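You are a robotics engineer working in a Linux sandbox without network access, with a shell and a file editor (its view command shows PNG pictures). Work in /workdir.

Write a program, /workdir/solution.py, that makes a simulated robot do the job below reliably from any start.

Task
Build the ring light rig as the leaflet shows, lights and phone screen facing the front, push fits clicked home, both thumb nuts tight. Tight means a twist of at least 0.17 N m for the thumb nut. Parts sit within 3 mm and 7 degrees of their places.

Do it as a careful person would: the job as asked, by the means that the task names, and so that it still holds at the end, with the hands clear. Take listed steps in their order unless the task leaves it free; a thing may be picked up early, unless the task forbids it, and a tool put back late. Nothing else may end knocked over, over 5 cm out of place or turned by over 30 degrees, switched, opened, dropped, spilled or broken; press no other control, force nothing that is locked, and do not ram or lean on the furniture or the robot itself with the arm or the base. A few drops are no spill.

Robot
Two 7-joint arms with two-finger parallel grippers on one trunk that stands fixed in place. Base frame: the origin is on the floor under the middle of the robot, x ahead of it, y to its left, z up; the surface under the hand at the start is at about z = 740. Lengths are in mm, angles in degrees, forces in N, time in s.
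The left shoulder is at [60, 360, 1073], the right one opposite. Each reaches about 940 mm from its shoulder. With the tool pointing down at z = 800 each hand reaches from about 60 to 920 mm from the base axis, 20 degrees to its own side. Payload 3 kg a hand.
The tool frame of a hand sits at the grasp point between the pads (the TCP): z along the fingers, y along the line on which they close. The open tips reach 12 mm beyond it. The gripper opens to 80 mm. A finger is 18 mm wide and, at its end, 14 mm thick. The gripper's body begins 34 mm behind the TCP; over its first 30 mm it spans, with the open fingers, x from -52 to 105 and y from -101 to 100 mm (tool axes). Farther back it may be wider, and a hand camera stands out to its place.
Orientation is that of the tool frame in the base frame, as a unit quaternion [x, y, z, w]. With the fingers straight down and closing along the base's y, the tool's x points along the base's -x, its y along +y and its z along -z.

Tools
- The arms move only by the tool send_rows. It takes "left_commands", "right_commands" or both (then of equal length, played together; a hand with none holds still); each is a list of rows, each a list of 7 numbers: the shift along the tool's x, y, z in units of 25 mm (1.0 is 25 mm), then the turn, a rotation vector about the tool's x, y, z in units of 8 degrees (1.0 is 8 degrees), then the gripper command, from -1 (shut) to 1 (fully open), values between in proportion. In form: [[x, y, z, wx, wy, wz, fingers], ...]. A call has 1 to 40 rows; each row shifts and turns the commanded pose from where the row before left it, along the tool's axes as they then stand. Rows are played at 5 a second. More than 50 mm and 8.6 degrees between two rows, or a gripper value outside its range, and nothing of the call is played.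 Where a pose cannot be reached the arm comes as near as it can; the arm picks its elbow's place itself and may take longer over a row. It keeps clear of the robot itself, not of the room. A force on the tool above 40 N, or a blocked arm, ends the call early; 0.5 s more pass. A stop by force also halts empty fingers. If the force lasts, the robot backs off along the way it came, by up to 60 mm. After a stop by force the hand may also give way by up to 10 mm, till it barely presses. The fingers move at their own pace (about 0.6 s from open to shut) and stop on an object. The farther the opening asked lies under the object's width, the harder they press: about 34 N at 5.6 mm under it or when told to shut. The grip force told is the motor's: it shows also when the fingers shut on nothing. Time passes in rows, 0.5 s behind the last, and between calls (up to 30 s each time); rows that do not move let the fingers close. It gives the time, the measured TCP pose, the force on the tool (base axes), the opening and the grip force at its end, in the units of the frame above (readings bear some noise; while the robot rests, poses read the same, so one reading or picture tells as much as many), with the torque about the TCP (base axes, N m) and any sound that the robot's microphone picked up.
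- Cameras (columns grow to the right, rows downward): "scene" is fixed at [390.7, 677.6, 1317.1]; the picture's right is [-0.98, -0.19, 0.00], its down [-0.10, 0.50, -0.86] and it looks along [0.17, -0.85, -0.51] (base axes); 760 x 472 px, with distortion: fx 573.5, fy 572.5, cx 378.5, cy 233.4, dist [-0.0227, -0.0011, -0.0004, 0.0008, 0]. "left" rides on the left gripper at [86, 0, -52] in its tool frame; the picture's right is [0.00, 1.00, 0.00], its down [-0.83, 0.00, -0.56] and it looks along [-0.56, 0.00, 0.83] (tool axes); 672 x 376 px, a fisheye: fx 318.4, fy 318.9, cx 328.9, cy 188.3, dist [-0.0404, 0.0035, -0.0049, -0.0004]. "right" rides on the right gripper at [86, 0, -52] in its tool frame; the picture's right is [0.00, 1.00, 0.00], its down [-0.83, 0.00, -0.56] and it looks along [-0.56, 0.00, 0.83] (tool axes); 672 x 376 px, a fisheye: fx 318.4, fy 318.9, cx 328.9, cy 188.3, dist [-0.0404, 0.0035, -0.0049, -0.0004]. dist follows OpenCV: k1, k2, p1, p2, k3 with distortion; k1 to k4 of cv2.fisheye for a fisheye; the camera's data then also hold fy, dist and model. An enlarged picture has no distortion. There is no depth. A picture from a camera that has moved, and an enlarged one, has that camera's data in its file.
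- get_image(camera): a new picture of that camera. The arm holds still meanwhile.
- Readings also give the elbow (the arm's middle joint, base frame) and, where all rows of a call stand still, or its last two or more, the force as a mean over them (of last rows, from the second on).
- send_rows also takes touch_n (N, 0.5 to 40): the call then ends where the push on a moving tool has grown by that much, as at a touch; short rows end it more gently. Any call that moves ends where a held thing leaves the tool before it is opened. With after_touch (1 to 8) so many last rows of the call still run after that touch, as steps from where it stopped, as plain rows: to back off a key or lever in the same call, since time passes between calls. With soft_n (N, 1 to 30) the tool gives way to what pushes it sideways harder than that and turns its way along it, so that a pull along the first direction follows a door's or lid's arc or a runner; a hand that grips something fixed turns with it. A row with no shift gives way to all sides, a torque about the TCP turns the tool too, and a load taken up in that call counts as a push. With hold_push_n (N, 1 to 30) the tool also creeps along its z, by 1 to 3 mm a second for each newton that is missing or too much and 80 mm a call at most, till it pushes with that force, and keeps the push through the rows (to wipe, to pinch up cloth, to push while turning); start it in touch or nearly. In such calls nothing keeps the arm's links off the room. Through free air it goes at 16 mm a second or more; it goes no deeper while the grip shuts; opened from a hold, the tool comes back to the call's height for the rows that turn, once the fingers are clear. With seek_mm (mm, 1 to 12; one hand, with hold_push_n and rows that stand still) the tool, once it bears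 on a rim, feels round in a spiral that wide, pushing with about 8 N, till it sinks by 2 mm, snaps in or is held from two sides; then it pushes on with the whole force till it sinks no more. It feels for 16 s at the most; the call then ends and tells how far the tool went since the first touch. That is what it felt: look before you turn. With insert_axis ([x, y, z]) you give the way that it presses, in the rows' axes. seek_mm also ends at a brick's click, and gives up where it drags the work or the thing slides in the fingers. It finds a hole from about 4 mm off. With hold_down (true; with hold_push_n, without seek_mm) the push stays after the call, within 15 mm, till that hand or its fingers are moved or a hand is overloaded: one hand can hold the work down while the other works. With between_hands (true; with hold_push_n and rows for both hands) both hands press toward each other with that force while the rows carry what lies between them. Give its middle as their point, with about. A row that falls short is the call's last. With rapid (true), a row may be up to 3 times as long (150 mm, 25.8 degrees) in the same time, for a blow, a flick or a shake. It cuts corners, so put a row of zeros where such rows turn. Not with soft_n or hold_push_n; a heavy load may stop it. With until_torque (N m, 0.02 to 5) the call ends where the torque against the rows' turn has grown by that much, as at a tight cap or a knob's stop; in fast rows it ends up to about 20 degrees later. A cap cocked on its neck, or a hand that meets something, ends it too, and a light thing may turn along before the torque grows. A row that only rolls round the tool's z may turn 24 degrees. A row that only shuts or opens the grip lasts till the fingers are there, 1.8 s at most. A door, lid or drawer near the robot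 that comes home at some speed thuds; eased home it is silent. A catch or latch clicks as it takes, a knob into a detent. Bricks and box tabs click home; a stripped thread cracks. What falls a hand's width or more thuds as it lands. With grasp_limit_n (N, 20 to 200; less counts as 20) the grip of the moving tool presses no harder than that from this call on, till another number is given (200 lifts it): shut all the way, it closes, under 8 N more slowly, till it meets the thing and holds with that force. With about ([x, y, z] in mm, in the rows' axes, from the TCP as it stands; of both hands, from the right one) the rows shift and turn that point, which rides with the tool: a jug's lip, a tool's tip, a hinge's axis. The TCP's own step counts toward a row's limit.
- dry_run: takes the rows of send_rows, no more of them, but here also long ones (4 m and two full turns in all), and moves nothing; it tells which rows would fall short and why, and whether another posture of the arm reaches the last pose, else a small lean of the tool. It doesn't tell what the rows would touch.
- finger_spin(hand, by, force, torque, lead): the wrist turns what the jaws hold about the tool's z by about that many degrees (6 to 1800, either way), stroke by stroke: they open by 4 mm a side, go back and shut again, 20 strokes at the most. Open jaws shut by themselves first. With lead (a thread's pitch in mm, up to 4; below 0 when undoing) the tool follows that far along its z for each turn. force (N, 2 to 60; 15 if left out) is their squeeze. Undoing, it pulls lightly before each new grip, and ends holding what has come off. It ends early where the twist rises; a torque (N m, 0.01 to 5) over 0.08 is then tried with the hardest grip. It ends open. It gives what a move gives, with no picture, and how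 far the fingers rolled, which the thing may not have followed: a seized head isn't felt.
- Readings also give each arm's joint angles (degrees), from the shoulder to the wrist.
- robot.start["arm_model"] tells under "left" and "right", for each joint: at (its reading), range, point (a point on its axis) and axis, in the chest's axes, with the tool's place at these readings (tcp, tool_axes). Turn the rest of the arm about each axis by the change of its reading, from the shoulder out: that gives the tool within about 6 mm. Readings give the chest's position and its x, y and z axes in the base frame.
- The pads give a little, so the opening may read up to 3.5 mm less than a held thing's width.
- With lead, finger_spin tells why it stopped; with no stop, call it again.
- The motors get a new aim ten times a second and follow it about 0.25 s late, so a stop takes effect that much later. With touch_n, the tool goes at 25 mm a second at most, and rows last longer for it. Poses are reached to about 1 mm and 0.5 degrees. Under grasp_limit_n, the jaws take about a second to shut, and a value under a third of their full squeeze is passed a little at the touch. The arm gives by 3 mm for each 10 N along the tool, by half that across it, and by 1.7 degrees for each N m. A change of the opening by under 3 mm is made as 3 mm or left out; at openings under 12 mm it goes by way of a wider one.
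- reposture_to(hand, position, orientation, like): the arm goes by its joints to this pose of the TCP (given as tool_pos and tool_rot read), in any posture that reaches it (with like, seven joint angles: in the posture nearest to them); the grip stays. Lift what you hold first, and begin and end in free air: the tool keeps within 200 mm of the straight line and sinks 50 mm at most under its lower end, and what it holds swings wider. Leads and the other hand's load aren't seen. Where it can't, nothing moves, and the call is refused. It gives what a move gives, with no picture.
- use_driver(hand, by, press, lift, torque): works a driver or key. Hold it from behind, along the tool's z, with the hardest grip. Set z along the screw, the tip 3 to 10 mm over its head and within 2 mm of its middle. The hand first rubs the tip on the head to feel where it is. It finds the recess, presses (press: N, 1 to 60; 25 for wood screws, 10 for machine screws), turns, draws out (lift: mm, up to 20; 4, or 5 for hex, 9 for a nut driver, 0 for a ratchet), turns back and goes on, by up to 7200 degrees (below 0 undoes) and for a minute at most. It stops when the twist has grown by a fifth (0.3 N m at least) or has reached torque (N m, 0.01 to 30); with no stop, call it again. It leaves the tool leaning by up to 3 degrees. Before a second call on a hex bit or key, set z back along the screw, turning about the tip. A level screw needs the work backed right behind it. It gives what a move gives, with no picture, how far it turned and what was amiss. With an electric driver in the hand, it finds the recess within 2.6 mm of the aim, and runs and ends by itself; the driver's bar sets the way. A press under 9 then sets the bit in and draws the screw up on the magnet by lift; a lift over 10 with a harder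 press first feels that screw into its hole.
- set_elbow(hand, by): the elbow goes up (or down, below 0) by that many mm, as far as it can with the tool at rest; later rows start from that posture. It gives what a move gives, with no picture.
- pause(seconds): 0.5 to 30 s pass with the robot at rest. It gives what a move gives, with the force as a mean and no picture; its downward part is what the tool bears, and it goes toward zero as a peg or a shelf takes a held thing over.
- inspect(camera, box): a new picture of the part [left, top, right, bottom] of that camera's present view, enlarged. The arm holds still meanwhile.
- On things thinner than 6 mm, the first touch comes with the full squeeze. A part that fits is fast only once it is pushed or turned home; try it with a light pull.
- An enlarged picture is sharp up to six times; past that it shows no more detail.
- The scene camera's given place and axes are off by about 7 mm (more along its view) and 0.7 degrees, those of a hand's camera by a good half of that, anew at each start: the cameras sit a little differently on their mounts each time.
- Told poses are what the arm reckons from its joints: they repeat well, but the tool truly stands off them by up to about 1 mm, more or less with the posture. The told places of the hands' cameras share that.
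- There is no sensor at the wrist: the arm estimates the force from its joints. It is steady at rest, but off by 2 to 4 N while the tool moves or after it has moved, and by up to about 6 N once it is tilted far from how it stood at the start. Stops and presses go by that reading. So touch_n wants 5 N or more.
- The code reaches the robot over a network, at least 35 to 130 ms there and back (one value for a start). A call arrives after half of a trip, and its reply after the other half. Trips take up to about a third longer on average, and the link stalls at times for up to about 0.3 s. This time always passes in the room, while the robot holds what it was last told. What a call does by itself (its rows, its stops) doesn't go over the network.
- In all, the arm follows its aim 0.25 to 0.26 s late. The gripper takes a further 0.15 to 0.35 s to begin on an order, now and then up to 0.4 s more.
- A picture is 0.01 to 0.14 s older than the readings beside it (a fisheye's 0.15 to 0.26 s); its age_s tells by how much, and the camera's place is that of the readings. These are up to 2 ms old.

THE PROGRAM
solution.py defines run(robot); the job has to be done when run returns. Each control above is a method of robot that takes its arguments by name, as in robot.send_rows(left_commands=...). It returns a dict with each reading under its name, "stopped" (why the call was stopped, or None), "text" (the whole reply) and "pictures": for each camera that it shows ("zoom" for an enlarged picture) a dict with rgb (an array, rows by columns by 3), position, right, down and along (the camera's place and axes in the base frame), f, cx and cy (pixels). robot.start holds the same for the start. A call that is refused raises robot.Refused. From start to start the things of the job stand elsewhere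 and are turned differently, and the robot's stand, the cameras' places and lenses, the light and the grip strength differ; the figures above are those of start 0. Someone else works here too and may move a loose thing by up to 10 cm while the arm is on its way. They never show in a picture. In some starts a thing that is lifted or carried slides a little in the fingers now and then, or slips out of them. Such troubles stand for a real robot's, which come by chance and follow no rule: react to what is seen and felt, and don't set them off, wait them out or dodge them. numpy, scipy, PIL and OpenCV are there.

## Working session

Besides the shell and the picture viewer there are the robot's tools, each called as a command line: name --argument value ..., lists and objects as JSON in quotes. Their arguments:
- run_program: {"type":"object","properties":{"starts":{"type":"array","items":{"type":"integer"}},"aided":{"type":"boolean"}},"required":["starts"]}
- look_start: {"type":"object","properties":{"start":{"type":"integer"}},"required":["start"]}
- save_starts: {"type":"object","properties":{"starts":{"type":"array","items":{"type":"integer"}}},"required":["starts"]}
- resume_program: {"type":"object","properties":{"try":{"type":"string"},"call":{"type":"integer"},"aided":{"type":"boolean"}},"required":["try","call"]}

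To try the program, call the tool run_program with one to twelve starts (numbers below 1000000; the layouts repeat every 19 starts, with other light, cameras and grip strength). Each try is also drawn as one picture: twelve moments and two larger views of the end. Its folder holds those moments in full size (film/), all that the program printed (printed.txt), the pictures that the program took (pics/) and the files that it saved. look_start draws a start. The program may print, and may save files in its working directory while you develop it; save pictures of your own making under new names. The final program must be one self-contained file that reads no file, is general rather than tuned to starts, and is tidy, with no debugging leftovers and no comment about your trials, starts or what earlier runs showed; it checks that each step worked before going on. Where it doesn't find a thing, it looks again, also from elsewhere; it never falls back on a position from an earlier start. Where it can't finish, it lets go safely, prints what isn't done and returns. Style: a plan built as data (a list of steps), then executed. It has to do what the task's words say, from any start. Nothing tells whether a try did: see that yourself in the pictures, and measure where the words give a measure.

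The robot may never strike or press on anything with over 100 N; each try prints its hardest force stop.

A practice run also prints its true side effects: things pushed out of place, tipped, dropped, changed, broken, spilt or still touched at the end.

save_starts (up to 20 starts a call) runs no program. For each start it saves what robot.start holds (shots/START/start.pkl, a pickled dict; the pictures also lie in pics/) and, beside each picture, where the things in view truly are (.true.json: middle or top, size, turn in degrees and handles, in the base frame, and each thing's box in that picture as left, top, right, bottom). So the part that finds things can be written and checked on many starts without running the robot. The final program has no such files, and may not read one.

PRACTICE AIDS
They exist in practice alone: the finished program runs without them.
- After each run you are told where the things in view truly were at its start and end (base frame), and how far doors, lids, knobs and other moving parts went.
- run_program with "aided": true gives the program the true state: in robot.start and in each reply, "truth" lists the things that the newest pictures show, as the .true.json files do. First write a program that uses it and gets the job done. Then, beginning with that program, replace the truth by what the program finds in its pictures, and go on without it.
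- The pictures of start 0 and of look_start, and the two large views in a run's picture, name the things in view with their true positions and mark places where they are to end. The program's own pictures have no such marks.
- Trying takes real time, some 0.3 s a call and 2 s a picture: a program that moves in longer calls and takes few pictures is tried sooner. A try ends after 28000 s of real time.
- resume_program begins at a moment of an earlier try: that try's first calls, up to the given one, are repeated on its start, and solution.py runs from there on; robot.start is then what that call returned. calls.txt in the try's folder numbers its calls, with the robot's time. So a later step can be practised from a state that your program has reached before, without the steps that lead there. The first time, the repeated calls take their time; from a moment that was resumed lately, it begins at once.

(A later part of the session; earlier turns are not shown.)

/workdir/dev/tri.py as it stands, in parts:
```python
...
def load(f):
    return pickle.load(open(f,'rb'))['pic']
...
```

```bash
cd /workdir && cat src/10_geometry.py
```

```text
# ---------------------------------------------------------------------------------------------
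# Geometry: poses are 4 x 4 matrices, lengths are in mm, angles in degrees
# ---------------------------------------------------------------------------------------------

X, Y, Z = np.eye(3)


def unit(v):
    v = np.asarray(v, float)
    return v / np.maximum(np.linalg.norm(v, axis=-1, keepdims=True), 1e-12)


def pose(position=(0, 0, 0), rotation=np.eye(3)):
    T = np.eye(4)
    T[:3, :3], T[:3, 3] = rotation, position
    return T


def shift(x=0.0, y=0.0, z=0.0):
    return pose((x, y, z))


def turn(axis, degrees=1.0):
    return pose(rotation=cv2.Rodrigues(np.radians(degrees) * np.asarray(axis, float))[0])


def inverse(T):
    return pose(-T[:3, :3].T @ T[:3, 3], T[:3, :3].T)


def apply(T, points):
    return np.asarray(points) @ T[:3, :3].T + T[:3, 3]


def axes(z, y):
    """The rotation with this z axis whose y axis is nearest to y."""
    z = unit(z)
    y = unit(y - z * np.dot(y, z))
    return np.column_stack([np.cross(y, z), y, z])


def from_twist(v):
    """The pose of a shift (mm) and a rotation vector (degrees)."""
    return pose(v[:3], turn(v[3:])[:3, :3])


def rotation_vectors(R):
    """The rotation vectors (radians) of many rotations that fall short of a half turn."""
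    skew = (R - R.transpose(0, 2, 1))[:, [2, 0, 1], [1, 2, 0]] / 2
    return unit(skew) * np.arctan2(np.linalg.norm(skew, axis=1), (np.trace(R, axis1=1, axis2=2) - 1) / 2)[:, None]


def to_twist(T):
    return np.r_[T[:3, 3], Rotation.from_matrix(T[:3, :3]).as_rotvec(degrees=True)]


def apart(A, B):
    """The distance and the angle between two poses."""
    v = to_twist(inverse(A) @ B)
    return np.linalg.norm(v[:3]), np.linalg.norm(v[3:])


def angle_between(a, b):
    return np.degrees(np.arccos(np.clip(np.dot(unit(a), unit(b)), -1, 1)))


def align(a, b):
    """The least turn that takes direction a to direction b."""
    axis = np.cross(unit(a), unit(b))
    if np.linalg.norm(axis) < 1e-9:
        axis = np.cross(a, X if abs(unit(a)[0]) < 0.9 else Y)
    return turn(unit(axis), angle_between(a, b))


class Solid:
    """A convex body, lofted through rings that have equally many points."""

    def __init__(self, rings, colour, crease=35):
        rings = np.asarray(rings, float)
        levels, n = rings.shape[:2]
        self.points, self.colour = rings.reshape(-1, 3), colour
        index = lambda i, j: i * n + j % n
        self.faces = [[index(i, j), index(i, j + 1), index(i + 1, j + 1), index(i + 1, j)]
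                      for i in range(levels - 1) for j in range(n)]
        self.faces += [list(range(n)), list(range((levels - 1) * n, levels * n))]
        middle, planes = self.points.mean(0), []
        for face in self.faces:
            corners = self.points[face]
            normal = unit(np.cross(corners, np.roll(corners, -1, 0)).sum(0))
            normal *= np.sign(normal @ (corners.mean(0) - middle))
            planes.append(np.r_[normal, -(self.points @ normal).max()])
        self.planes = np.array(planes)
        cap = len(self.faces) - 2
        self.edges = [(index(i, j), index(i, j + 1), index(i - 1, j) if i else cap,
                       index(i, j) if i < levels - 1 else cap + 1) for i in range(levels) for j in range(n)]
        self.edges += [(index(i, j), index(i + 1, j), index(i, j - 1), index(i, j))
                       for i in range(levels - 1) for j in range(n)]
        self.crease = np.cos(np.radians(crease))


def outline(half_x, half_y, radius=0.0, steps=1):
    """A rectangle about the origin, its corners rounded."""
    points = []
    for k, (sx, sy) in enumerate([(1, 1), (-1, 1), (-1, -1), (1, -1)]):
        for a in np.radians(90 * k + np.linspace(0, 90, steps + 1)) if radius else [0]:
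            points.append([sx * (half_x - radius) + radius * np.cos(a), sy * (half_y - radius) + radius * np.sin(a)])
    return np.array(points)


def circle(radius, n=32):
    a = np.radians(360 / n * np.arange(n))
    return radius * np.column_stack([np.cos(a), np.sin(a)])


def level(points, z, x=0.0, y=0.0):
    return np.column_stack([points + (x, y), np.full(len(points), float(z))])


def box(xs, ys, zs, colour, bevel=0.0):
    x, y, half_x, half_y = np.mean(xs), np.mean(ys), np.ptp(xs) / 2, np.ptp(ys) / 2
    if not bevel:
        return Solid([level(outline(half_x, half_y), z, x, y) for z in zs], colour)
    rim, side = outline(half_x - bevel, half_y - bevel, 0.1), outline(half_x, half_y, bevel)
    rings = [(rim, zs[0]), (side, zs[0] + bevel), (side, zs[1] - bevel), (rim, zs[1])]
    return Solid([level(ring, z, x, y) for ring, z in rings], colour, crease=70)


def peg(half, zs, chamfer, colour, x=0.0, y=0.0):
    rings = [(half, zs[0]), (half, zs[1] - chamfer), (half - chamfer, zs[1])]
    return Solid([level(outline(h, h), z, x, y) for h, z in rings], colour)


def lathe(profile, colour, x=0.0, y=0.0, n=32, crease=35):
    return Solid([level(circle(r, n), z, x, y) for r, z in profile], colour, crease)


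def upright(points, y):
    """Points of the x-z plane at this y."""
    return np.column_stack([points[:, 0], np.full(len(points), float(y)), points[:, 1]])


class Shape:
    """A rigid thing: convex solids, and marks (closed lines on its faces, with the face's normal)."""

    def __init__(self, solids, marks=(), step=2.0, layout=None):
        self.solids = solids
        self.points = np.vstack([s.points for s in solids])
        self.middle = (self.points.min(0) + self.points.max(0)) / 2
        self.radius = np.linalg.norm(self.points - self.middle, axis=1).max()
        self.planes = np.vstack([s.planes for s in solids])
        self.first = np.cumsum([0] + [len(s.planes) for s in solids])[:-1]
        lines = [(s.points[i], s.points[j], s.planes[a, :3], s.planes[b, :3], s.planes[a, :3] @ s.planes[b, :3] < s.crease, k)
                 for k, s in enumerate(solids) for i, j, a, b in s.edges]
        lines += [(p, q, normal, normal, True, -1) for loop, normal in marks for p, q in zip(loop, np.roll(loop, -1, 0))]
        start, end, normal_a, normal_b, sharp, owner = (np.array(column) for column in zip(*lines))
        length = np.linalg.norm(end - start, axis=1)
        if layout is None:
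            count = np.where(length < 0.15 * step, 0, np.ceil(length / step)).astype(int)
            line = np.repeat(np.arange(len(count)), count)
            along = np.concatenate([(np.arange(c) + 0.5) / max(c, 1) for c in count])
            at = start[line] + along[:, None] * (end - start)[line]
            keep = owner[line] < 0
            keep[~keep] = self._exposed(at[~keep], normal_a[line][~keep], normal_b[line][~keep], owner[line][~keep])
            layout = line[keep], along[keep], (length / np.maximum(count, 1))[line[keep]] / step
        self.layout = line, along, self.share = layout
        self.edge = start[line] + along[:, None] * (end - start)[line]
        self.tangent, self.sharp = unit(end - start)[line], sharp[line]
        self.normal_a, self.normal_b = normal_a[line], normal_b[line]
        self._cover(step * 2)

    def _exposed(self, at, normal_a, normal_b, owner):
        """Edge points that do not lie on a joint between two solids of one colour."""
        colours = np.array([s.colour for s in self.solids])
        alike = colours[owner][:, None] == colours
        inward_a = unit(normal_a * np.sum(normal_a * normal_b, 1, keepdims=True) - normal_b)
        inward_b = unit(normal_b * np.sum(normal_a * normal_b, 1, keepdims=True) - normal_a)
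        covered_a = self.depths(at + 0.05 * normal_a + 0.2 * inward_a) < 0
        covered_b = self.depths(at + 0.05 * normal_b + 0.2 * inward_b) < 0
        later = owner[:, None] < np.arange(len(colours))
        return ~((covered_a | covered_b) & (alike | later)).any(1) & ~(covered_a.any(1) & covered_b.any(1))

    def _cover(self, step):
        """Spreads points evenly over the outer surface."""
        skin, normals, colours, count = [], [], [], 0.0
        for solid in self.solids:
            for face, plane in zip(solid.faces, solid.planes):
                a = solid.points[face].mean(0)
                for b, c in zip(solid.points[face], np.roll(solid.points[face], -1, 0)):
                    new = count + np.linalg.norm(np.cross(b - a, c - a)) / 2 / step ** 2
                    for k in range(int(count), int(new)):
                        u, v = k * 0.754877666 % 1, k * 0.569840291 % 1
                        u, v = (u, v) if u + v < 1 else (1 - u, 1 - v)
                        skin.append(a + u * (b - a) + v * (c - a))
                        normals.append(plane[:3])
                        colours.append(solid.colour)
                    count = new
        skin, normals = np.array(skin), np.array(normals)
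        outer = self.distance(skin + 0.2 * normals) > 0
        self.skin, self.skin_normal, self.skin_colour = skin[outer], normals[outer], np.array(colours)[outer]

    def depths(self, points):
        return np.maximum.reduceat(points @ self.planes[:, :3].T + self.planes[:, 3], self.first, axis=1)

    def distance(self, points):
        """A lower bound of the points' distance from the shape; negative inside."""
        return self.depths(points).min(1)

    def hides(self, points, eye, margin=0.0):
        """Whether the shape stands between each point and the eye."""
        near = points @ self.planes[:, :3].T + self.planes[:, 3] - margin
        slope = self.planes[:, :3] @ eye + self.planes[:, 3] - margin - near
        slope[np.abs(slope) < 1e-9] = 1e-9
        cut = -near / slope
        enter = np.maximum.reduceat(np.where(slope < 0, cut, 0), self.first, axis=1)
        leave = np.minimum.reduceat(np.where(slope > 0, cut, 1), self.first, axis=1)
        return (np.maximum(enter, 0) < np.minimum(leave, 1)).any(1)
```

```bash
cd /workdir && cat src/30_views.py src/40_kinematics.py
```

```text
# ---------------------------------------------------------------------------------------------
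# Pictures, and fitting shapes to their edges
# ---------------------------------------------------------------------------------------------

class View:
    """One picture with its camera. `told` is the camera's pose as the robot gives it."""

    def __init__(self, picture, correction=np.eye(4)):
        self.rgb = np.ascontiguousarray(picture["rgb"])
        self.told = pose(picture["position"], axes(picture["along"], np.asarray(picture["down"], float)))
        self.camera = self.told @ correction
        self.focal = np.array([picture["f"], picture.get("fy", picture["f"])], float)
        self.centre = np.array([picture["cx"], picture["cy"]], float)
        self.fisheye = picture.get("model") == "fisheye"
        self.lens = np.asarray(picture.get("dist", ()), float)
        self.size = np.array(self.rgb.shape[1::-1])
        self.image = cv2.GaussianBlur(self.rgb.astype(np.float32), (0, 0), 0.8)
        self.blockers = []

    @property
    def eye(self):
        return self.camera[:3, 3]

    def bend(self, angle):
        return angle * (1 + sum(k * angle ** (2 * i + 2) for i, k in enumerate(self.lens)))

    def pixels(self, local):
        """Where points given in the camera's frame fall."""
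        if self.fisheye:
            off = np.maximum(np.linalg.norm(local[..., :2], axis=-1, keepdims=True), 1e-9)
            flat = local[..., :2] / off * self.bend(np.minimum(np.arctan2(off, local[..., 2:]), 1.45))
        else:
            flat = local[..., :2] / np.maximum(local[..., 2:], 1e-3)
            if len(self.lens):
                r2 = np.minimum(np.sum(flat ** 2, axis=-1, keepdims=True), 2)
                flat = flat * (1 + self.lens[0] * r2 + self.lens[1] * r2 ** 2)
        return flat * self.focal + self.centre

    def project(self, points):
        return self.pixels(apply(inverse(self.camera), points))

    def rays(self, pixels):
        flat = (np.asarray(pixels, float) - self.centre) / self.focal
        off = np.maximum(np.linalg.norm(flat, axis=-1, keepdims=True), 1e-9)
        if self.fisheye:
            grid = np.linspace(0, 1.3, 200)
            angle = np.interp(off, self.bend(grid), grid)
        else:
            angle = np.arctan(off / (1 + (self.lens[0] * off ** 2 if len(self.lens) else 0)))
        return np.concatenate([flat / off * np.sin(angle), np.cos(angle)], axis=-1) @ self.camera[:3, :3].T

    def on_level(self, pixels, z):
        """Where the rays through these pixels meet a level plane."""
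        rays = self.rays(pixels)
        return self.eye + rays * (z - self.eye[2]) / np.minimum(rays[..., 2:], -0.02)

    def covers(self, pixels, margin=3):
        inside = np.all((pixels >= margin) & (pixels <= self.size - 1 - margin), axis=-1)
        if self.fisheye:
            inside &= np.linalg.norm((pixels - self.centre) / self.focal, axis=-1) < 1.0
        return inside

    def unblocked(self, points, others=()):
        """Which points are hidden neither by the grippers nor by the other placed shapes."""
        free = np.ones(len(points), bool)
        for shape, T, margin in [*self.blockers, *others]:
            way = unit(points - self.eye)
            to_middle = apply(T, shape.middle) - self.eye
            near = free & (np.linalg.norm(np.cross(way, to_middle), axis=1) < shape.radius + margin)
            if near.any():
                back = inverse(T)
                lifted = points[near] - way[near] * (3 * margin + 0.5)
                free[near] = ~shape.hides(apply(back, lifted), apply(back, self.eye), margin)
        return free

    def visible_edges(self, shape, T, others=()):
        """The indices of the shape's edge points that this picture should show."""
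        eye = apply(inverse(T), self.eye)
        way = unit(eye - shape.edge)
        front_a, front_b = np.sum(way * shape.normal_a, 1), np.sum(way * shape.normal_b, 1)
        shown = np.where(shape.sharp, np.maximum(front_a, front_b) > 0.12, False) | (front_a * front_b < 0)
        shown &= np.abs(np.sum(way * shape.tangent, 1)) < 0.97
        index = np.flatnonzero(shown)
        index = index[self.covers(self.project(apply(T, shape.edge[index])))]
        index = index[~shape.hides(shape.edge[index] + 0.15 * unit(shape.normal_a + shape.normal_b)[index], eye)]
        return index[self.unblocked(apply(T, shape.edge[index]), others)]


class Trace:
    """A shape's visible edge points in one view, with the picture's edges found across each of them."""

    def __init__(self, view, shape, T, reach, others=()):
        self.view = view
        self.index = index = view.visible_edges(shape, T, others)
        self.points, self.share = shape.edge[index], shape.share[index]
        if not len(index):
            return
        world = apply(T, self.points)
        self.pixels = view.project(world)
        along = unit(view.project(world + 0.1 * shape.tangent[index] @ T[:3, :3].T) - self.pixels)
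        self.across = along @ np.array([[0, 1], [-1, 0]])
        rays = view.rays(self.pixels), view.rays(self.pixels + self.across)
        self.mm = np.linalg.norm(rays[0] - rays[1], axis=1) * np.linalg.norm(world - view.eye, axis=1)
        half = int(np.clip(reach / np.median(self.mm), 4, 70)) + 2
        steps = np.arange(-half, half + 1)
        profile = 0
        for side in (-2, 0, 2) if np.median(self.mm) < 0.5 else (-1, 0, 1):
            at = (self.pixels + side * along)[:, None] + steps[:, None] * self.across[:, None]
            at = at.astype(np.float32)
            profile = profile + cv2.remap(view.image, at[..., 0], at[..., 1], cv2.INTER_LINEAR,
                                          borderMode=cv2.BORDER_REPLICATE) / 3
        slope = np.linalg.norm(profile[:, 2:] - profile[:, :-2], axis=2) / 2
        flanks = np.pad(slope, ((0, 0), (4, 4)), "edge")
        ridge = np.maximum(slope - 0.45 * (flanks[:, :-8] + flanks[:, 8:]), 0)[:, 1:-1]
        left, mid, right = slope[:, :-2], slope[:, 1:-1], slope[:, 2:]
        ridge[(mid < left) | (mid <= right)] = 0
        fraction = np.clip(0.5 * (left - right) / np.minimum(left - 2 * mid + right, -1e-6), -0.5, 0.5)
        best = np.argsort(-ridge, axis=1)[:, :4]
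        height = np.take_along_axis(ridge, best, 1)
        self.offset = steps[2:-2][best] + np.take_along_axis(fraction, best, 1)
        self.strength = height ** 2 / (height ** 2 + 2.0 ** 2) * (0.6 + 0.4 * height / (height + 10))

    def moved(self, local):
        """How far (mm) the edge points lie across their edges, given where they are in the camera's frame."""
        return np.sum((self.view.pixels(local) - self.pixels) * self.across, -1) * self.mm

    def match(self, moved, width):
        """For each point its gap to the picture's edges near it, and how well these support it."""
        gaps = moved[:, None] - self.offset * self.mm[:, None]
        weight = self.strength * np.exp(-0.5 * (gaps / np.maximum(width, 0.7 * self.mm)[:, None]) ** 2)
        total = weight.sum(1)
        return (weight * gaps).sum(1) / np.maximum(total, 1e-9), weight.max(1)


def descend(traces, locate, values, spread, widths):
    """Gauss-Newton on the edge gaps. locate(values, k) gives trace k's points in its camera's frame;
    each value is held to zero with the given spread."""
    gaps_of = lambda v: [trace.moved(locate(v, k)) for k, trace in enumerate(traces)]
    share = np.concatenate([trace.share for trace in traces])
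    start = np.concatenate(gaps_of(values))
    slopes = np.column_stack([(np.concatenate(gaps_of(values + 0.01 * e)) - start) / 0.01 for e in np.eye(len(values))])
    for width in widths:
        gap, support = map(np.concatenate, zip(*(t.match(m, width) for t, m in zip(traces, gaps_of(values)))))
        weight = share * support / (support + 0.15) / max(2 * width, 0.5) ** 2
        normal = slopes.T @ (slopes * weight[:, None]) + np.diag(spread ** -2.0)
        values = values - np.linalg.solve(normal, slopes.T @ (weight * gap) + values / spread ** 2)
    return values, normal


# ---------------------------------------------------------------------------------------------
# Arm kinematics, for many postures at once
# ---------------------------------------------------------------------------------------------

class Kinematics:
    """One arm, built from the robot's own description of it."""

    EASY = np.array([0, 10, 0, 110, 0, 55, -45.0])
    STIFFNESS = np.array([0.3, 0.1, 1.0, 0.1, 0.6, 0.1, 0.15])

    def __init__(self, start, side):
        model = start["arm_model"][side]
        chest = pose(start["chest position"], np.transpose(start["chest axes"]))
        self.at = np.array(model["at"], float)
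        self.low, self.high = np.array(model["range"], float).T
        self.point = apply(chest, np.array(model["point"], float))
        self.axis = unit(np.array(model["axis"], float) @ chest[:3, :3].T)
        self.tool = chest @ pose(model["tcp"], axes(model["tool_axes"][2], np.array(model["tool_axes"][1], float)))
        self.cross = np.array([np.cross(a, np.eye(3)).T for a in self.axis])
        self.shoulder = self.point[1]

    def links(self, q):
        """How each of the seven links has moved since the described posture: shape (n, 7, 4, 4)."""
        angle = np.radians(np.atleast_2d(q) - self.at)[..., None, None]
        R = np.eye(3) + np.sin(angle) * self.cross + (1 - np.cos(angle)) * (self.cross @ self.cross)
        T = np.zeros(R.shape[:2] + (4, 4))
        T[..., :3, :3], T[..., 3, 3] = R, 1
        T[..., :3, 3] = self.point - (R @ self.point[..., None])[..., 0]
        for k in range(1, 7):
            T[:, k] = T[:, k - 1] @ T[:, k]
        return T

    def forward(self, q):
        return self.links(q)[:, 6] @ self.tool

    def solve(self, goals, q, rounds=30, relax=0.25):
        """Damped least squares from the postures q toward the goals; gives postures and which of them arrived."""
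        q = np.array(np.broadcast_to(q, (len(goals), 7)), float)
        low, high = self.low + 3, self.high - 3
        low[3] = 32
        for k in range(rounds):
            T = self.links(q)
            tool = T[:, 6] @ self.tool
            spin = rotation_vectors(goals[:, :3, :3] @ tool[:, :3, :3].transpose(0, 2, 1))
            error = np.hstack([(goals[:, :3, 3] - tool[:, :3, 3]) / 300, spin])
            size = np.linalg.norm(error, axis=1, keepdims=True)
            if k == rounds - 1:
                break
            axis = (T[..., :3, :3] @ self.axis[..., None])[..., 0]
            point = (T[..., :3, :3] @ self.point[..., None])[..., 0] + T[..., :3, 3]
            J = np.concatenate([np.cross(axis, tool[:, None, :3, 3] - point) / 300, axis], 2).transpose(0, 2, 1)
            room = np.minimum(q - low, high - q)
            pull = np.radians(self.EASY - q) * (self.STIFFNESS + np.clip(1 - room / 20, 0, 1)) * relax * (k < rounds - 6)
            error = error * np.minimum(1, 0.6 / np.maximum(size, 1e-9)) - (J @ pull[..., None])[..., 0]
            free = np.ones_like(q)
            for _ in range(2):
                weighted = J * free[:, None]
                gram = weighted @ J.transpose(0, 2, 1) + (1e-4 + 0.02 * np.minimum(size, 1)[..., None]) * np.eye(6)
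                step = np.degrees(pull + (weighted.transpose(0, 2, 1) @ np.linalg.solve(gram, error[..., None]))[..., 0])
                free = np.where((q + step < low) | (q + step > high), 0.02, free)
            q = np.clip(q + step, low, high)
        return q, size[:, 0] < 0.003

    def postures(self, goals):
        """For each goal the easiest posture that reaches it, and its strain (infinite if there is none)."""
        goals = np.asarray(goals)
        best, cost = np.tile(self.EASY, (len(goals), 1)), np.full(len(goals), np.inf)
        wrist = goals[:, :3, 3] - 207 * goals[:, :3, 2]
        near = np.flatnonzero(np.linalg.norm(wrist - self.shoulder, axis=1) < 810)
        seeds = [(0, 0, 40), (0, 0, -130), (40, -80, -45), (-40, 80, -45), (40, -80, -170), (-40, 80, 80)]
        for k, (third, fifth, last) in enumerate(seeds):
            todo = near if k < 2 else near[cost[near] > 2]
            if len(todo):
                q, reached = self.solve(goals[todo], np.array([0, 15, third, 105, fifth, 50, last], float))
                strain = np.where(reached, self.strain(q), np.inf)
                better = strain < cost[todo]
                best[todo[better]], cost[todo[better]] = q[better], strain[better]
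        return best, cost

    def strain(self, q):
        """Grows near the joints' limits, with the arm stretched out and with the elbow swung aside."""
        room = np.minimum(q - self.low, self.high - q)
        return (3 * np.sum(np.clip(1 - room / 25, 0, 1) ** 2, -1) + 3 * np.clip((58 - q[..., 3]) / 25, 0, 2) ** 2
                + (q[..., 2] / 80) ** 2 + (q[..., 4] / 130) ** 2)
```

```bash
cd /workdir && cat dev/head.py dev/base.py dev/dims.py
```

```text
import numpy as np, cv2, pickle, time
from scipy.spatial.transform import Rotation
import numpy as np, cv2, json, pickle
from scipy.spatial.transform import Rotation as Rot

from numpy import linalg
def frame(z,y):
    z=unit(z); y=np.asarray(y,float); y=unit(y-z*(y@z)); return np.column_stack([np.cross(y,z),y,z])
CAMP=np.array([86,0,-52.]); CAMA=unit([-0.561,0,0.828])
class XX:
    def __init__(s,robot):
        s.r=robot; s.last=robot.start; s.g={'left':1.,'right':1.}; s.n=0
    def pose(s,h):
        return np.array(s.last[h+'_tool_pos'],float), Rot.from_quat(s.last[h+'_tool_rot']).as_matrix()
    def rows(s,h,p,R,step=45,ang=8,g=None,start=None):
        p0,R0=start or s.pose(h)
        rv=Rot.from_matrix(R0.T@R).as_rotvec()
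        n=max(1,int(np.ceil(max(np.linalg.norm(p-p0)/step,np.degrees(np.linalg.norm(rv))/ang))))
        if g is not None: s.g[h]=g
        out=[]
        for i in range(n):
            Ri=R0@Rot.from_rotvec(rv*i/n).as_matrix()
            out.append(list(Ri.T@(p-p0)/n/25)+list(np.degrees(rv)/n/8)+[s.g[h]])
        return out
    def send(s,h,rows,**k):
        for i in range(0,len(rows),40):
            s.last=s.r.send_rows(**{h+'_commands':[[float(x) for x in r] for r in rows[i:i+40]]},**k)
            if s.last['stopped']: print('STOP',s.last['stopped']); break
        return s.last
    def go(s,h,p,R,step=45,ang=8,g=None,**k):
        p=np.asarray(p,float)
        r=s.send(h,s.rows(h,p,R,step,ang,g),**k)
        q,Q=s.pose(h)
        print(h,'go',p.round(1),'err',(q-p).round(1),np.degrees(Rot.from_matrix(Q@R.T).as_rotvec()).round(1),'F',r[h+'_ft_force'],'j',r[h+'_joint angles'],'t',r['clock'])
        return r
    def cam_pose(s,c,look,ydir):
        look=unit(look); y=np.asarray(ydir,float); y=unit(y-look*(y@look))
        C=frame(look,y); T=frame(CAMA,[0,1,0]); R=C@T.T
        return np.asarray(c,float)-R@CAMP,R
    def shot(s,cam,name,box=None):
        r=s.r.get_image(camera=cam) if box is None else s.r.inspect(camera=cam,box=box)
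        pic=list(r['pictures'].values())[0]
        pickle.dump(dict(pic=pic,truth=r.get('truth'),rd={k:v for k,v in r.items() if k not in('pictures','truth')}),open(name+'.pkl','wb'))
        cv2.imwrite(name+'.png',pic['rgb'][...,::-1])
        return r
    def setup(s):
        s.K={h:Kinematics(s.r.start,h) for h in('left','right')}
    def T(s,h): return pose(*s.pose(h))
    def rep(s,h,T,q=None):
        if q is None: q=s.K[h].postures([T])[0][0]
        t0=s.last['clock']; q0=np.array(s.last[h+'_joint angles'])
        try: s.last=s.r.reposture_to(hand=h,position=T[:3,3].tolist(),orientation=Rotation.from_matrix(T[:3,:3]).as_quat().tolist(),like=q.tolist())
        except s.r.Refused as e: print('REFUSED',e); return
        print('rep',h,'dq',np.abs(q-q0).max().round(),'t',round(s.last['clock']-t0,1),'err',np.round(apart(T,s.T(h)),2),'qerr',(np.array(s.last[h+'_joint angles'])-q).round(1),s.last['stopped'])
    def to(s,h,T,**k): return s.go(h,T[:3,3],T[:3,:3],**k)
    def show(s,h,tag):
        r=s.last
        extra=[l for l in r['text'].split('\n') if not l.startswith(('left_','right_','chest','clock')) and 'joints allow' not in l]
        print(tag,'t',r['clock'],r[h+'_tool_pos'],'F',r[h+'_ft_force'],'M',r[h+'_moment'],'w',r[h+'_grip_width'],r[h+'_finger_force'],'stopped',r['stopped'],extra,[k for k in r if not k.startswith(('left','right','chest')) and k not in('clock','text','stopped','pictures','truth')])
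    def grip(s,h,w,**k):
        s.g[h]=w/40-1; s.send(h,[[0]*6+[s.g[h]]],**k); s.show(h,'grip')
    def truth(s,name):
        r=s.r.get_image(camera='scene'); print([t for t in r['truth'] if t['name']==name])
import numpy as np, cv2, pickle, sys, json, os
from scipy.spatial.transform import Rotation
exec(open('/workdir/src/10_geometry.py').read()); exec(open('/workdir/src/30_views.py').read())
D=dict(
 base=dict(hx=90,hy=70,r=25,h=18,bev=1.2,py=12,ph=8,top=42,ch=1.2),
 column=dict(h=12,sh=88,ph=7.5,top=124,ch=1.2,line=24),
 bar=dict(hx=145,hy=17,h=12,ah=12,ay=-67,py=-53,ph=7,top=31,ch=1.2,sx=73,sr=3,st=31,rx=95,ry=14.6,rh=16,hole=7.8),
 holder=dict(x0=-74,x1=14,hy=14,h=4,cx=-58,cr=14,top=32,ci=11.3,hole=3.4),
 fill=dict(x0=-14,x1=74,hy=14,h=4,bx0=35,bx1=81,by0=-12,by1=12,top=52,bz=4,bev=1.4,hole=3.4,px0=37,px1=79,pz0=7,pz1=49),
 nut=dict(r=12.5,h=16,ri=3.1),
 mic=dict(r=11,ch=1.2,z1=47,z2=67,r2=7,top=71),
 foam=dict(r=18.5,z1=26,r1=18,z2=36,r2=10,top=46,ri=12.5),
 ring=dict(h=12,sh=32,cz=105,ro=78.5,ri=50,yb=12,ym=-4,yf=-10,wo=78.5,wi=50,hole=8.6),
 cradle=dict(h=14,sh=22,hx=39.5,hy=9,top=54,hole=8.2,line=27,sx=36.5,sy=6),
 phone=dict(hx=35,hy=4.5,top=142,bev=1.0,sx=33,sz0=3,sz1=139),
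 rest=dict(hx=50,hy=30,h=12,bx=44,by=13,top=30),
)
def build(n,d,layout=None):
    g=type('g',(),d); marks=[]; step=2.0
    if n=='base':
        step=4
        S=[Solid([level(outline(g.hx,g.hy,g.r,4),0),level(outline(g.hx,g.hy,g.r,4),g.h-g.bev),level(outline(g.hx-g.bev,g.hy-g.bev,g.r-g.bev,4),g.h)],'black',crease=70),peg(g.ph,(g.h,g.top),g.ch,'steel',y=g.py)]
    if n=='column':
        S=[box((-g.h,g.h),(-g.h,g.h),(0,g.sh),'steel'),peg(g.ph,(g.sh,g.top),g.ch,'steel')]
    if n=='bar':
        step=3
        S=[box((-g.hx,g.hx),(-g.hy,g.hy),(0,g.h),'grey'),box((-g.ah,g.ah),(g.ay,-g.hy),(0,g.h),'grey'),peg(g.ph,(g.h,g.top),g.ch,'steel',y=g.py)]
        for s in(-1,1):
            S.append(lathe([(g.sr,g.h),(g.sr,g.st)],'steel',x=s*g.sx,n=12))
            for t in(-1,1): S.append(box((s*g.rx,s*g.hx),(t*g.ry,t*g.hy),(g.h,g.rh),'grey'))
        marks=[(level(outline(g.hole,g.hole),g.h),Z)]
    if n=='holder':
        S=[box((g.x0,g.x1),(-g.hy,g.hy),(0,g.h),'red'),lathe([(g.cr,g.h),(g.cr,g.top)],'red',x=g.cx)]
        marks=[(level(outline(g.hole,g.hole),g.h),Z),(level(circle(g.ci),g.top,g.cx),Z)]
    if n=='fill':
        S=[box((g.x0,g.x1),(-g.hy,g.hy),(0,g.h),'black'),box((g.bx0,g.bx1),(g.by0,g.by1),(g.bz,g.top),'black',g.bev)]
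        marks=[(level(outline(g.hole,g.hole),g.h),Z),(upright(np.array([[g.px0,g.pz0],[g.px1,g.pz0],[g.px1,g.pz1],[g.px0,g.pz1]]),g.by0-0.2),-Y)]
    if n=='nut':
        S=[lathe([(g.r,0),(g.r,g.h)],'yellow',n=12)]; marks=[(level(circle(g.ri,16),g.h),Z)]
    if n=='mic':
        S=[lathe([(g.r-g.ch,0),(g.r,g.ch),(g.r,g.z1)],'black',crease=60),lathe([(g.r,g.z1),(g.r,g.z2),(g.r2,g.top)],'grey',crease=70)]
    if n=='foam':
        S=[lathe([(g.r,0),(g.r,g.z1)],'yellow'),lathe([(g.r1,g.z1),(g.r1,g.z2),(g.r2,g.top)],'yellow',crease=70)]; marks=[(level(circle(g.ri),0),-Z)]
    if n=='ring':
        step=4
        S=[box((-g.h,g.h),(-g.h,g.h),(0,g.sh),'black')]; marks=[(level(outline(g.hole,g.hole),0),-Z)]
        c=circle(1,32)
        for k in range(32):
            for ro,ri,ys,col in[(g.ro,g.ri,(g.ym,g.yb),'black'),(g.wo,g.wi,(g.yf,g.ym),'white')]:
                q=np.array([c[k-1]*ri,c[k-1]*ro,c[k]*ro,c[k]*ri])+(0,g.cz)
                S.append(Solid([upright(q,y) for y in ys],col))
    if n=='cradle':
        S=[box((-g.h,g.h),(-g.h,g.h),(0,g.sh),'blue'),box((-g.hx,g.hx),(-g.hy,g.hy),(g.sh,g.top),'blue')]
        marks=[(level(outline(g.hole,g.hole),0),-Z),(level(outline(g.sx,g.sy),g.top),Z)]
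    if n=='phone':
        step=3
        S=[box((-g.hx,g.hx),(-g.hy,g.hy),(0,g.top),'pink',g.bev)]
        marks=[(upright(np.array([[-g.sx,g.sz0],[g.sx,g.sz0],[g.sx,g.sz1],[-g.sx,g.sz1]]),-g.hy-0.1),-Y)]
    if n=='rest':
        step=3
        S=[box((-g.hx,g.hx),(-g.hy,g.hy),(0,g.h),'wood'),box((-g.bx,g.bx),(-g.by,g.by),(g.h,g.top),'wood')]
    if layout is not None:
        c=Shape._cover; Shape._cover=lambda s,t:None
        sh=Shape(S,marks,step,layout); Shape._cover=c; return sh
    return Shape(S,marks,step)
NAMES={'weighted base':'base','cross bar':'bar','microphone holder':'holder','fill light':'fill','pink phone':'phone','square column':'column','thumb nut':'nut','microphone':'mic','foam windshield':'foam','ring light':'ring','phone cradle':'cradle','phone rest':'rest'}
def overlay(view,items,scale=1):
    im=cv2.resize(view.rgb[...,::-1],None,fx=scale,fy=scale,interpolation=cv2.INTER_CUBIC).copy()
    for i,(sh,T) in enumerate(items):
        idx=view.visible_edges(sh,T,[(s,t,0) for j,(s,t) in enumerate(items) if j!=i])
        for u in view.project(apply(T,sh.edge[idx])):
            cv2.circle(im,tuple(((u+0.5)*scale*16-8).astype(int)),14,(0,255,0),-1,cv2.LINE_AA,4)
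    return im
```

View /workdir/start0/pics/000_scene.png

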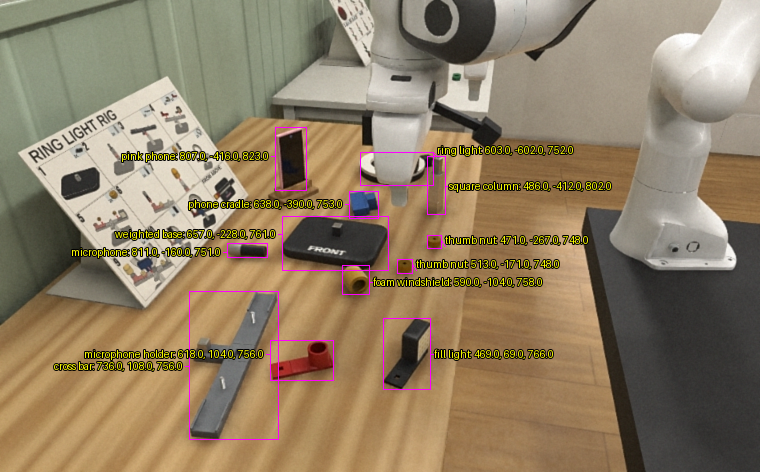

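```bash
cd /workdir && cat dev/e4.py dev/ba.py dev/ba1.py dev/mont.py; ls runs/004_start0 runs/005_start4 runs/006_start2 | tr '\n' ' '; python3 -c "
import json
t=json.load(open('shots/0/pics/000_scene.true.json')) if False else None
"; ls shots/0 shots/0/pics
```

```text
def run(robot):
    x=XX(robot); x.setup(); h='right'
    B=pose((674,-246,740))@turn(Z,179)@shift(0,10,0)
    def G(p,a): return pose(p,axes(-Z,turn(Z,a)[:3,1]))
    def best(P,g,Tg):
        c=[g,g@turn(Z,180)]
        k=[x.K[h].postures([P@a,Tg@a])[1].sum() for a in c]; return c[int(np.argmin(k))]
    def pick(P,g,w):
        x.rep(h,shift(z=150)@P@g); x.grip(h,w); x.to(h,shift(z=20)@P@g); x.to(h,P@g,step=10); x.grip(h,0); x.to(h,shift(z=200)@P@g,step=30); x.show(h,'lifted')
    def put(Tg,g,depth,name,w,n=25,tag=''):
        x.rep(h,shift(z=depth+70)@Tg@g); x.to(h,shift(z=depth+4)@Tg@g,step=20)
        x.last=robot.pause(seconds=0.5); x.show(h,'hover'); x.shot(h,'hover_'+name.replace(' ','_')+tag,[200,140,460,290])
        x.send(h,[[0]*6+[-1]]*5,hold_push_n=n,seek_mm=4); x.show(h,'seek'); print('  rel',to_twist(inverse(Tg)@x.T(h)@inverse(g)).round(1))
        x.last=robot.pause(seconds=0.5); x.show(h,'after'); print('  rel',to_twist(inverse(Tg)@x.T(h)@inverse(g)).round(1))
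    def leave(name,w):
        x.grip(h,w); x.to(h,shift(z=100)@x.T(h),step=25); x.truth(name)
    x.rep('left',G((400,400,1100),0))
    P=pose((478,-417,740))@turn(Z,-86); Tg=B@shift(z=18)@turn(Z,90); g=best(P,G((0,0,104),0),Tg)
    pick(P,g,40); put(Tg,g,24,'square column',40); leave('square column',40)
    P=pose((687,94,740))@turn(Z,106)@shift(0,24,0); Tg=B@shift(z=108); g=best(P,G((27,0,13.5),0),Tg)
    pick(P,g,60); put(Tg,g,34,'cross bar',60); leave('cross bar',60)
    P=pose((564,-358,740))@turn(Z,-7)@shift(30,0,0); Tg=B@shift(-70,0,120); g=best(P,G((-56,0,26),0),Tg)
    pick(P,g,55); put(Tg,g,19,'microphone holder',50,n=8); leave('microphone holder',50)
    P=pose((516,88,740))@turn(Z,-154)@shift(-33.5,0,0); Tg=B@shift(70,0,120); g=best(P,G((50,0,36),0),Tg)
    pick(P,g,55); put(Tg,g,19,'fill light',50,n=8); leave('fill light',50)
    for p,sx in [((428,-228,740),70),((539,-226,740),-70)]:
        P=pose(p); Tg=B@shift(sx,0,126); g=G((0,0,17),0)
        pick(P,g,50); Tg=pose(Tg[:3,3]); put(Tg,g,13,'thumb nut',50,n=5,tag=str(sx))
        for i in range(6):
            x.last=robot.finger_spin(hand=h,by=1800,lead=1.0,torque=0.22); x.show(h,'spin'); print('  rel',to_twist(inverse(Tg)@x.T(h)@inverse(g)).round(1)); x.truth('thumb nut')
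            if 'twist' in x.last['text']: break
        leave('thumb nut',40)
from dims import *
from mont import mont
def ba(obs,P,C,D,fixed=(),rounds=(2.5,2,1.5,1,1,0.7,0.7),zprior=None,free_cam=True,kin=(0.3,0.05),verbose=True):
    """obs: list of (pic, camkey, [objkeys]); P: objkey->(shape name, T, spread6 in world axes)"""
    views=[View(p) for p,_,_ in obs]
    names=sorted({P[k][0] for o in obs for k in o[2]})
    dk=[(n,k) for n in names for k in D[n] if (n,k) not in fixed and n not in fixed]
    D0={n:dict(D[n]) for n in D}
    ok=list(P); ck=list(C)
    nd=len(dk); io=nd; ic=io+6*len(ok); iv=ic+6*len(ck); N=iv+6*len(views)
    x=np.zeros(N); sp=np.r_[np.full(nd,2.0),np.concatenate([P[k][2] for k in ok]),np.tile([5,5,5,.5,.5,.5] if free_cam else [1e-3]*6,len(ck)),np.tile([kin[0]]*3+[kin[1]]*3,len(views))]
    def objT(x,k):
        i=io+6*ok.index(k); T=P[k][1]; return pose(T[:3,3]+x[i:i+3],turn(x[i+3:i+6])[:3,:3]@T[:3,:3])
    def camT(x,j):
        i=ic+6*ck.index(obs[j][1]); return views[j].told@C[obs[j][1]]@from_twist(x[i:i+6])@from_twist(x[iv+6*j:iv+6*j+6])
    for reach in rounds:
        for i,(n,k) in enumerate(dk): D[n][k]=D0[n][k]+x[i]
        sh={n:build(n,D[n]) for n in names}
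        dP={}
        for i,(n,k) in enumerate(dk):
            dP[i]=(build(n,{**D[n],k:D[n][k]+0.01},sh[n].layout).edge-sh[n].edge)/0.01
        blocks=[]
        for j,(p,c,keys) in enumerate(obs):
            views[j].camera=camT(x,j)
            for k in keys:
                n=P[k][0]; T=objT(x,k)
                tr=Trace(views[j],sh[n],T,reach*1.5,[(sh[P[o][0]],objT(x,o),0) for o in keys if o!=k])
                if len(tr.index)<3: continue
                cols=[i for i,(m,_) in enumerate(dk) if m==n]; J=[]
                M=inverse(views[j].camera)@T
                for i in cols: J.append(tr.moved(apply(M,tr.points+0.01*dP[i][tr.index]))/0.01)
                rest=[*range(io+6*ok.index(k),io+6*ok.index(k)+6),*range(ic+6*ck.index(c),ic+6*ck.index(c)+6),*range(iv+6*j,iv+6*j+6)]
                for i in rest:
                    y=x.copy(); y[i]+=0.01; J.append(tr.moved(apply(inverse(camT(y,j))@objT(y,k),tr.points))/0.01)
                blocks.append((tr,np.array(cols+rest),np.array(J).T,j,k))
        d=np.zeros(N)
        for w in (reach*.6,reach*.5,reach*.4,reach*.3,reach*.25):
            A=np.diag(sp**-2.0); b=(x+d)/sp**2; sc={}
            for tr,cols,J,j,k in blocks:
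                g,s=tr.match(J@d[cols],w); W=tr.share*s/(s+.15)/max(2*w,.5)**2
                A[np.ix_(cols,cols)]+=J.T@(J*W[:,None]); b[cols]+=J.T@(W*g); sc[j,k]=np.average(s,weights=tr.share)
            d-=np.linalg.solve(A,b)
        x+=d
    sd=np.sqrt(np.diag(np.linalg.inv(A)))
    for i,(n,k) in enumerate(dk): D[n][k]=round(float(D0[n][k]+x[i]),2)
    if verbose:
        for n in names: print(n,' '.join(f"{k}={D[n][k]}({sd[i]:.1f})" for i,(m,k) in enumerate(dk) if m==n))
        for k in ok: print(k,x[io+6*ok.index(k):][:6].round(1),'score',[round(float(v),2) for (j,kk),v in sc.items() if kk==k])
        for c in ck: print(c,to_twist(C[c]@from_twist(x[ic+6*ck.index(c):][:6])).round(2),sd[ic+6*ck.index(c):][:6].round(2))
        print('view noise',x[iv:].reshape(-1,6).std(0).round(2))
    for j in range(len(views)): views[j].camera=camT(x,j)
    return views,{k:(P[k][0],objT(x,k),P[k][2]) for k in ok},{c:C[c]@from_twist(x[ic+6*ck.index(c):][:6]) for c in ck}
from ba import *
C,P0=pickle.load(open('ba0.pkl','rb'))
R='../runs/004_start0/'
D['nut'].update(r=13,h=12.5,ri=3.2); D['ring'].update(ro=80,wo=80,ri=52,wi=52,cz=106); D['cradle'].update(sh=20); D['holder'].update(cr=15,x0=-75)
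D['bar'].update(sx=70)
P={n:(n,T,[1,1,.2,.05,.05,1] if n not in('cradle','foam','phone') else [1,1,1,1,1,1]) for n,T in P0.items()}
P['nut']=('nut',pose((513,-171,740))@turn(Z,-102),[1,1,3,.1,.1,10])
P['rest']=('rest',pose((807,-416,740))@turn(Z,-121),[1,1,.2,.05,.05,1])
obs=[]
for name,n in NAMES.items():
    if n=='rest': continue
    for t in 'abc': obs.append((pickle.load(open(R+name.replace(' ','_')+'_'+t+'.pkl','rb'))['pic'],'left' if n in('bar','holder','fill') else 'right',[n]+(['rest'] if n=='phone' else [])))
views,P,C=ba(obs,P,C,D)
pickle.dump((C,P,D,obs),open('ba1.pkl','wb'))
sh={n:build(n,D[n]) for n in D}
cv2.imwrite('m1.png',mont([overlay(v,[(sh[k],P[k][1]) for k in o[2]]) for v,o in list(zip(views,obs))[0::3]],4,500))
s=sh['ring']; print(len(s.edge),(s.edge[:,2]<25).sum())
import sys,cv2,numpy as np
def mont(ims,cols,size=None):
    if size: ims=[cv2.resize(i,(size,int(size*i.shape[0]/i.shape[1])),interpolation=cv2.INTER_AREA) for i in ims]
    h=max(i.shape[0] for i in ims); w=max(i.shape[1] for i in ims)
    rows=(len(ims)+cols-1)//cols
    out=np.zeros((rows*h,cols*w,3),np.uint8)
    for k,i in enumerate(ims): out[k//cols*h:k//cols*h+i.shape[0],k%cols*w:k%cols*w+i.shape[1]]=i
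    return out
if __name__=='__main__':
    cols=int(sys.argv[2]); size=int(sys.argv[3])
    cv2.imwrite(sys.argv[1],mont([cv2.imread(f) for f in sys.argv[4:]],cols,size or None))
runs/004_start0: calls.txt cross_bar_a.pkl cross_bar_a.png cross_bar_b.pkl cross_bar_b.png cross_bar_c.pkl cross_bar_c.png fill_light_a.pkl fill_light_a.png fill_light_b.pkl fill_light_b.png fill_light_c.pkl fill_light_c.png film film.png foam_windshield_a.pkl foam_windshield_a.png foam_windshield_b.pkl foam_windshield_b.png foam_windshield_c.pkl foam_windshield_c.png microphone_a.pkl microphone_a.png microphone_b.pkl microphone_b.png microphone_c.pkl microphone_c.png microphone_holder_a.pkl microphone_holder_a.png microphone_holder_b.pkl microphone_holder_b.png microphone_holder_c.pkl microphone_holder_c.png phone_cradle_a.pkl phone_cradle_a.png phone_cradle_b.pkl phone_cradle_b.png phone_cradle_c.pkl phone_cradle_c.png pics pink_phone_a.pkl pink_phone_a.png pink_phone_b.pkl pink_phone_b.png pink_phone_c.pkl pink_phone_c.png printed.txt ring_light_a.pkl ring_light_a.png ring_light_b.pkl ring_light_b.png ring_light_c.pkl ring_light_c.png solution.py square_column_a.pkl square_column_a.png square_column_b.pkl square_column_b.png square_column_c.pkl square_column_c.png thumb_nut_a.pkl thumb_nut_a.png thumb_nut_b.pkl thumb_nut_b.png thumb_nut_c.pkl thumb_nut_c.png weighted_base_a.pkl weighted_base_a.png weighted_base_b.pkl weighted_base_b.png weighted_base_c.pkl weighted_base_c.png  runs/005_start4: armpic.pkl armpic.png calls.txt film film.png grip0.pkl grip0.png grip0_pose.pkl grip180.pkl grip180.png grip180_pose.pkl grip45.pkl grip45.png grip45_pose.pkl grip90.pkl grip90.png grip90_pose.pkl gripg-1.pkl gripg-1.png gripg0.pkl gripg0.png gripw0.pkl gripw0.png gripw180.pkl gripw180.png gripw45.pkl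 gripw45.png gripw90.pkl gripw90.png gripz0.pkl gripz0.png gripz180.pkl gripz180.png gripz45.pkl gripz45.png gripz90.pkl gripz90.png own-1.pkl own-1.png own0.pkl own0.png own1.pkl own1.png ownA.pkl ownA.png ownB.pkl ownB.png ownleft1.pkl ownleft1.png pics printed.txt sc_cross_bar_1.pkl sc_cross_bar_1.png sc_fill_light_3.pkl sc_fill_light_3.png sc_foam_windshield_9.pkl sc_foam_windshield_9.png sc_microphone_8.pkl sc_microphone_8.png sc_microphone_holder_2.pkl sc_microphone_holder_2.png sc_phone_cradle_11.pkl sc_phone_cradle_11.png sc_pink_phone_4.pkl sc_pink_phone_4.png sc_ring_light_10.pkl sc_ring_light_10.png sc_square_column_5.pkl sc_square_column_5.png sc_thumb_nut_6.pkl sc_thumb_nut_6.png sc_thumb_nut_7.pkl sc_thumb_nut_7.png sc_weighted_base_0.pkl sc_weighted_base_0.png solution.py  runs/006_start2: calls.txt film film.png hover_cross_bar.pkl hover_cross_bar.png hover_fill_light.pkl hover_fill_light.png hover_microphone_holder.pkl hover_microphone_holder.png hover_square_column.pkl hover_square_column.png hover_thumb_nut-70.pkl hover_thumb_nut-70.png hover_thumb_nut70.pkl hover_thumb_nut70.png pics printed.txt solution.py shots/0:
pics
start.pkl

shots/0/pics:
000_left.json
000_left.png
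000_left.true.json
000_right.json
000_right.png
000_right.true.json
000_scene.json
000_scene.png
000_scene.true.json
```

```bash
cd /workdir/runs/004_start0 && python3 ../../dev/mont.py ../../dev/m1.png 4 448 weighted_base_b.png square_column_b.png cross_bar_b.png microphone_holder_b.png fill_light_b.png thumb_nut_b.png microphone_b.png foam_windshield_b.png ring_light_b.png phone_cradle_b.png pink_phone_b.png phone_cradle_c.png; cat ../../shots/0/pics/000_scene.true.json | head -c 1500
```

```text
{"time_s": 0.0, "things": [{"name": "weighted base", "centre": [657.0, -228.0, 761.0], "size": [180.0, 140.0, 42.0], "yaw": 176.0, "tilt": 0, "foot_top_z": [740.0, 782.0], "box": [282, 216, 388, 270]}, {"name": "cross bar", "centre": [736.0, 108.0, 756.0], "size": [290.0, 84.0, 31.0], "yaw": 96.0, "tilt": 0, "foot_top_z": [740.0, 771.0], "box": [189, 291, 278, 439]}, {"name": "microphone holder", "centre": [618.0, 104.0, 756.0], "size": [88.0, 28.0, 32.0], "yaw": 28.0, "tilt": 0, "foot_top_z": [740.0, 772.0], "box": [270, 340, 333, 380]}, {"name": "fill light", "centre": [469.0, 69.0, 766.0], "size": [95.0, 28.0, 52.0], "yaw": -107.0, "tilt": 0, "foot_top_z": [740.0, 792.0], "box": [383, 318, 430, 389]}, {"name": "pink phone", "centre": [807.0, -416.0, 823.0], "size": [70.0, 9.0, 142.0], "yaw": -121.0, "tilt": 0, "foot_top_z": [752.0, 894.0], "box": [275, 127, 306, 190]}, {"name": "square column", "centre": [486.0, -412.0, 802.0], "size": [24.0, 24.0, 124.0], "yaw": -116.0, "tilt": 0, "foot_top_z": [740.0, 864.0], "box": [427, 156, 445, 214]}, {"name": "thumb nut", "centre": [513.0, -171.0, 748.0], "size": [25.0, 25.0, 16.0], "yaw": -102.0, "tilt": 0, "foot_top_z": [740.0, 756.0], "box": [397, 259, 412, 273]}, {"name": "thumb nut", "centre": [471.0, -267.0, 748.0], "size": [25.0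, 25.0, 16.0], "yaw": 29.0, "tilt": 0, "foot_top_z": [740.0, 756.0], "box": [427, 235, 441, 248]}, {"name": "microphone", "centre": [811.0, -160.0, 751.0], "size": [22.0, 22.0, 71.0], "yaw": -176.0, "t
```

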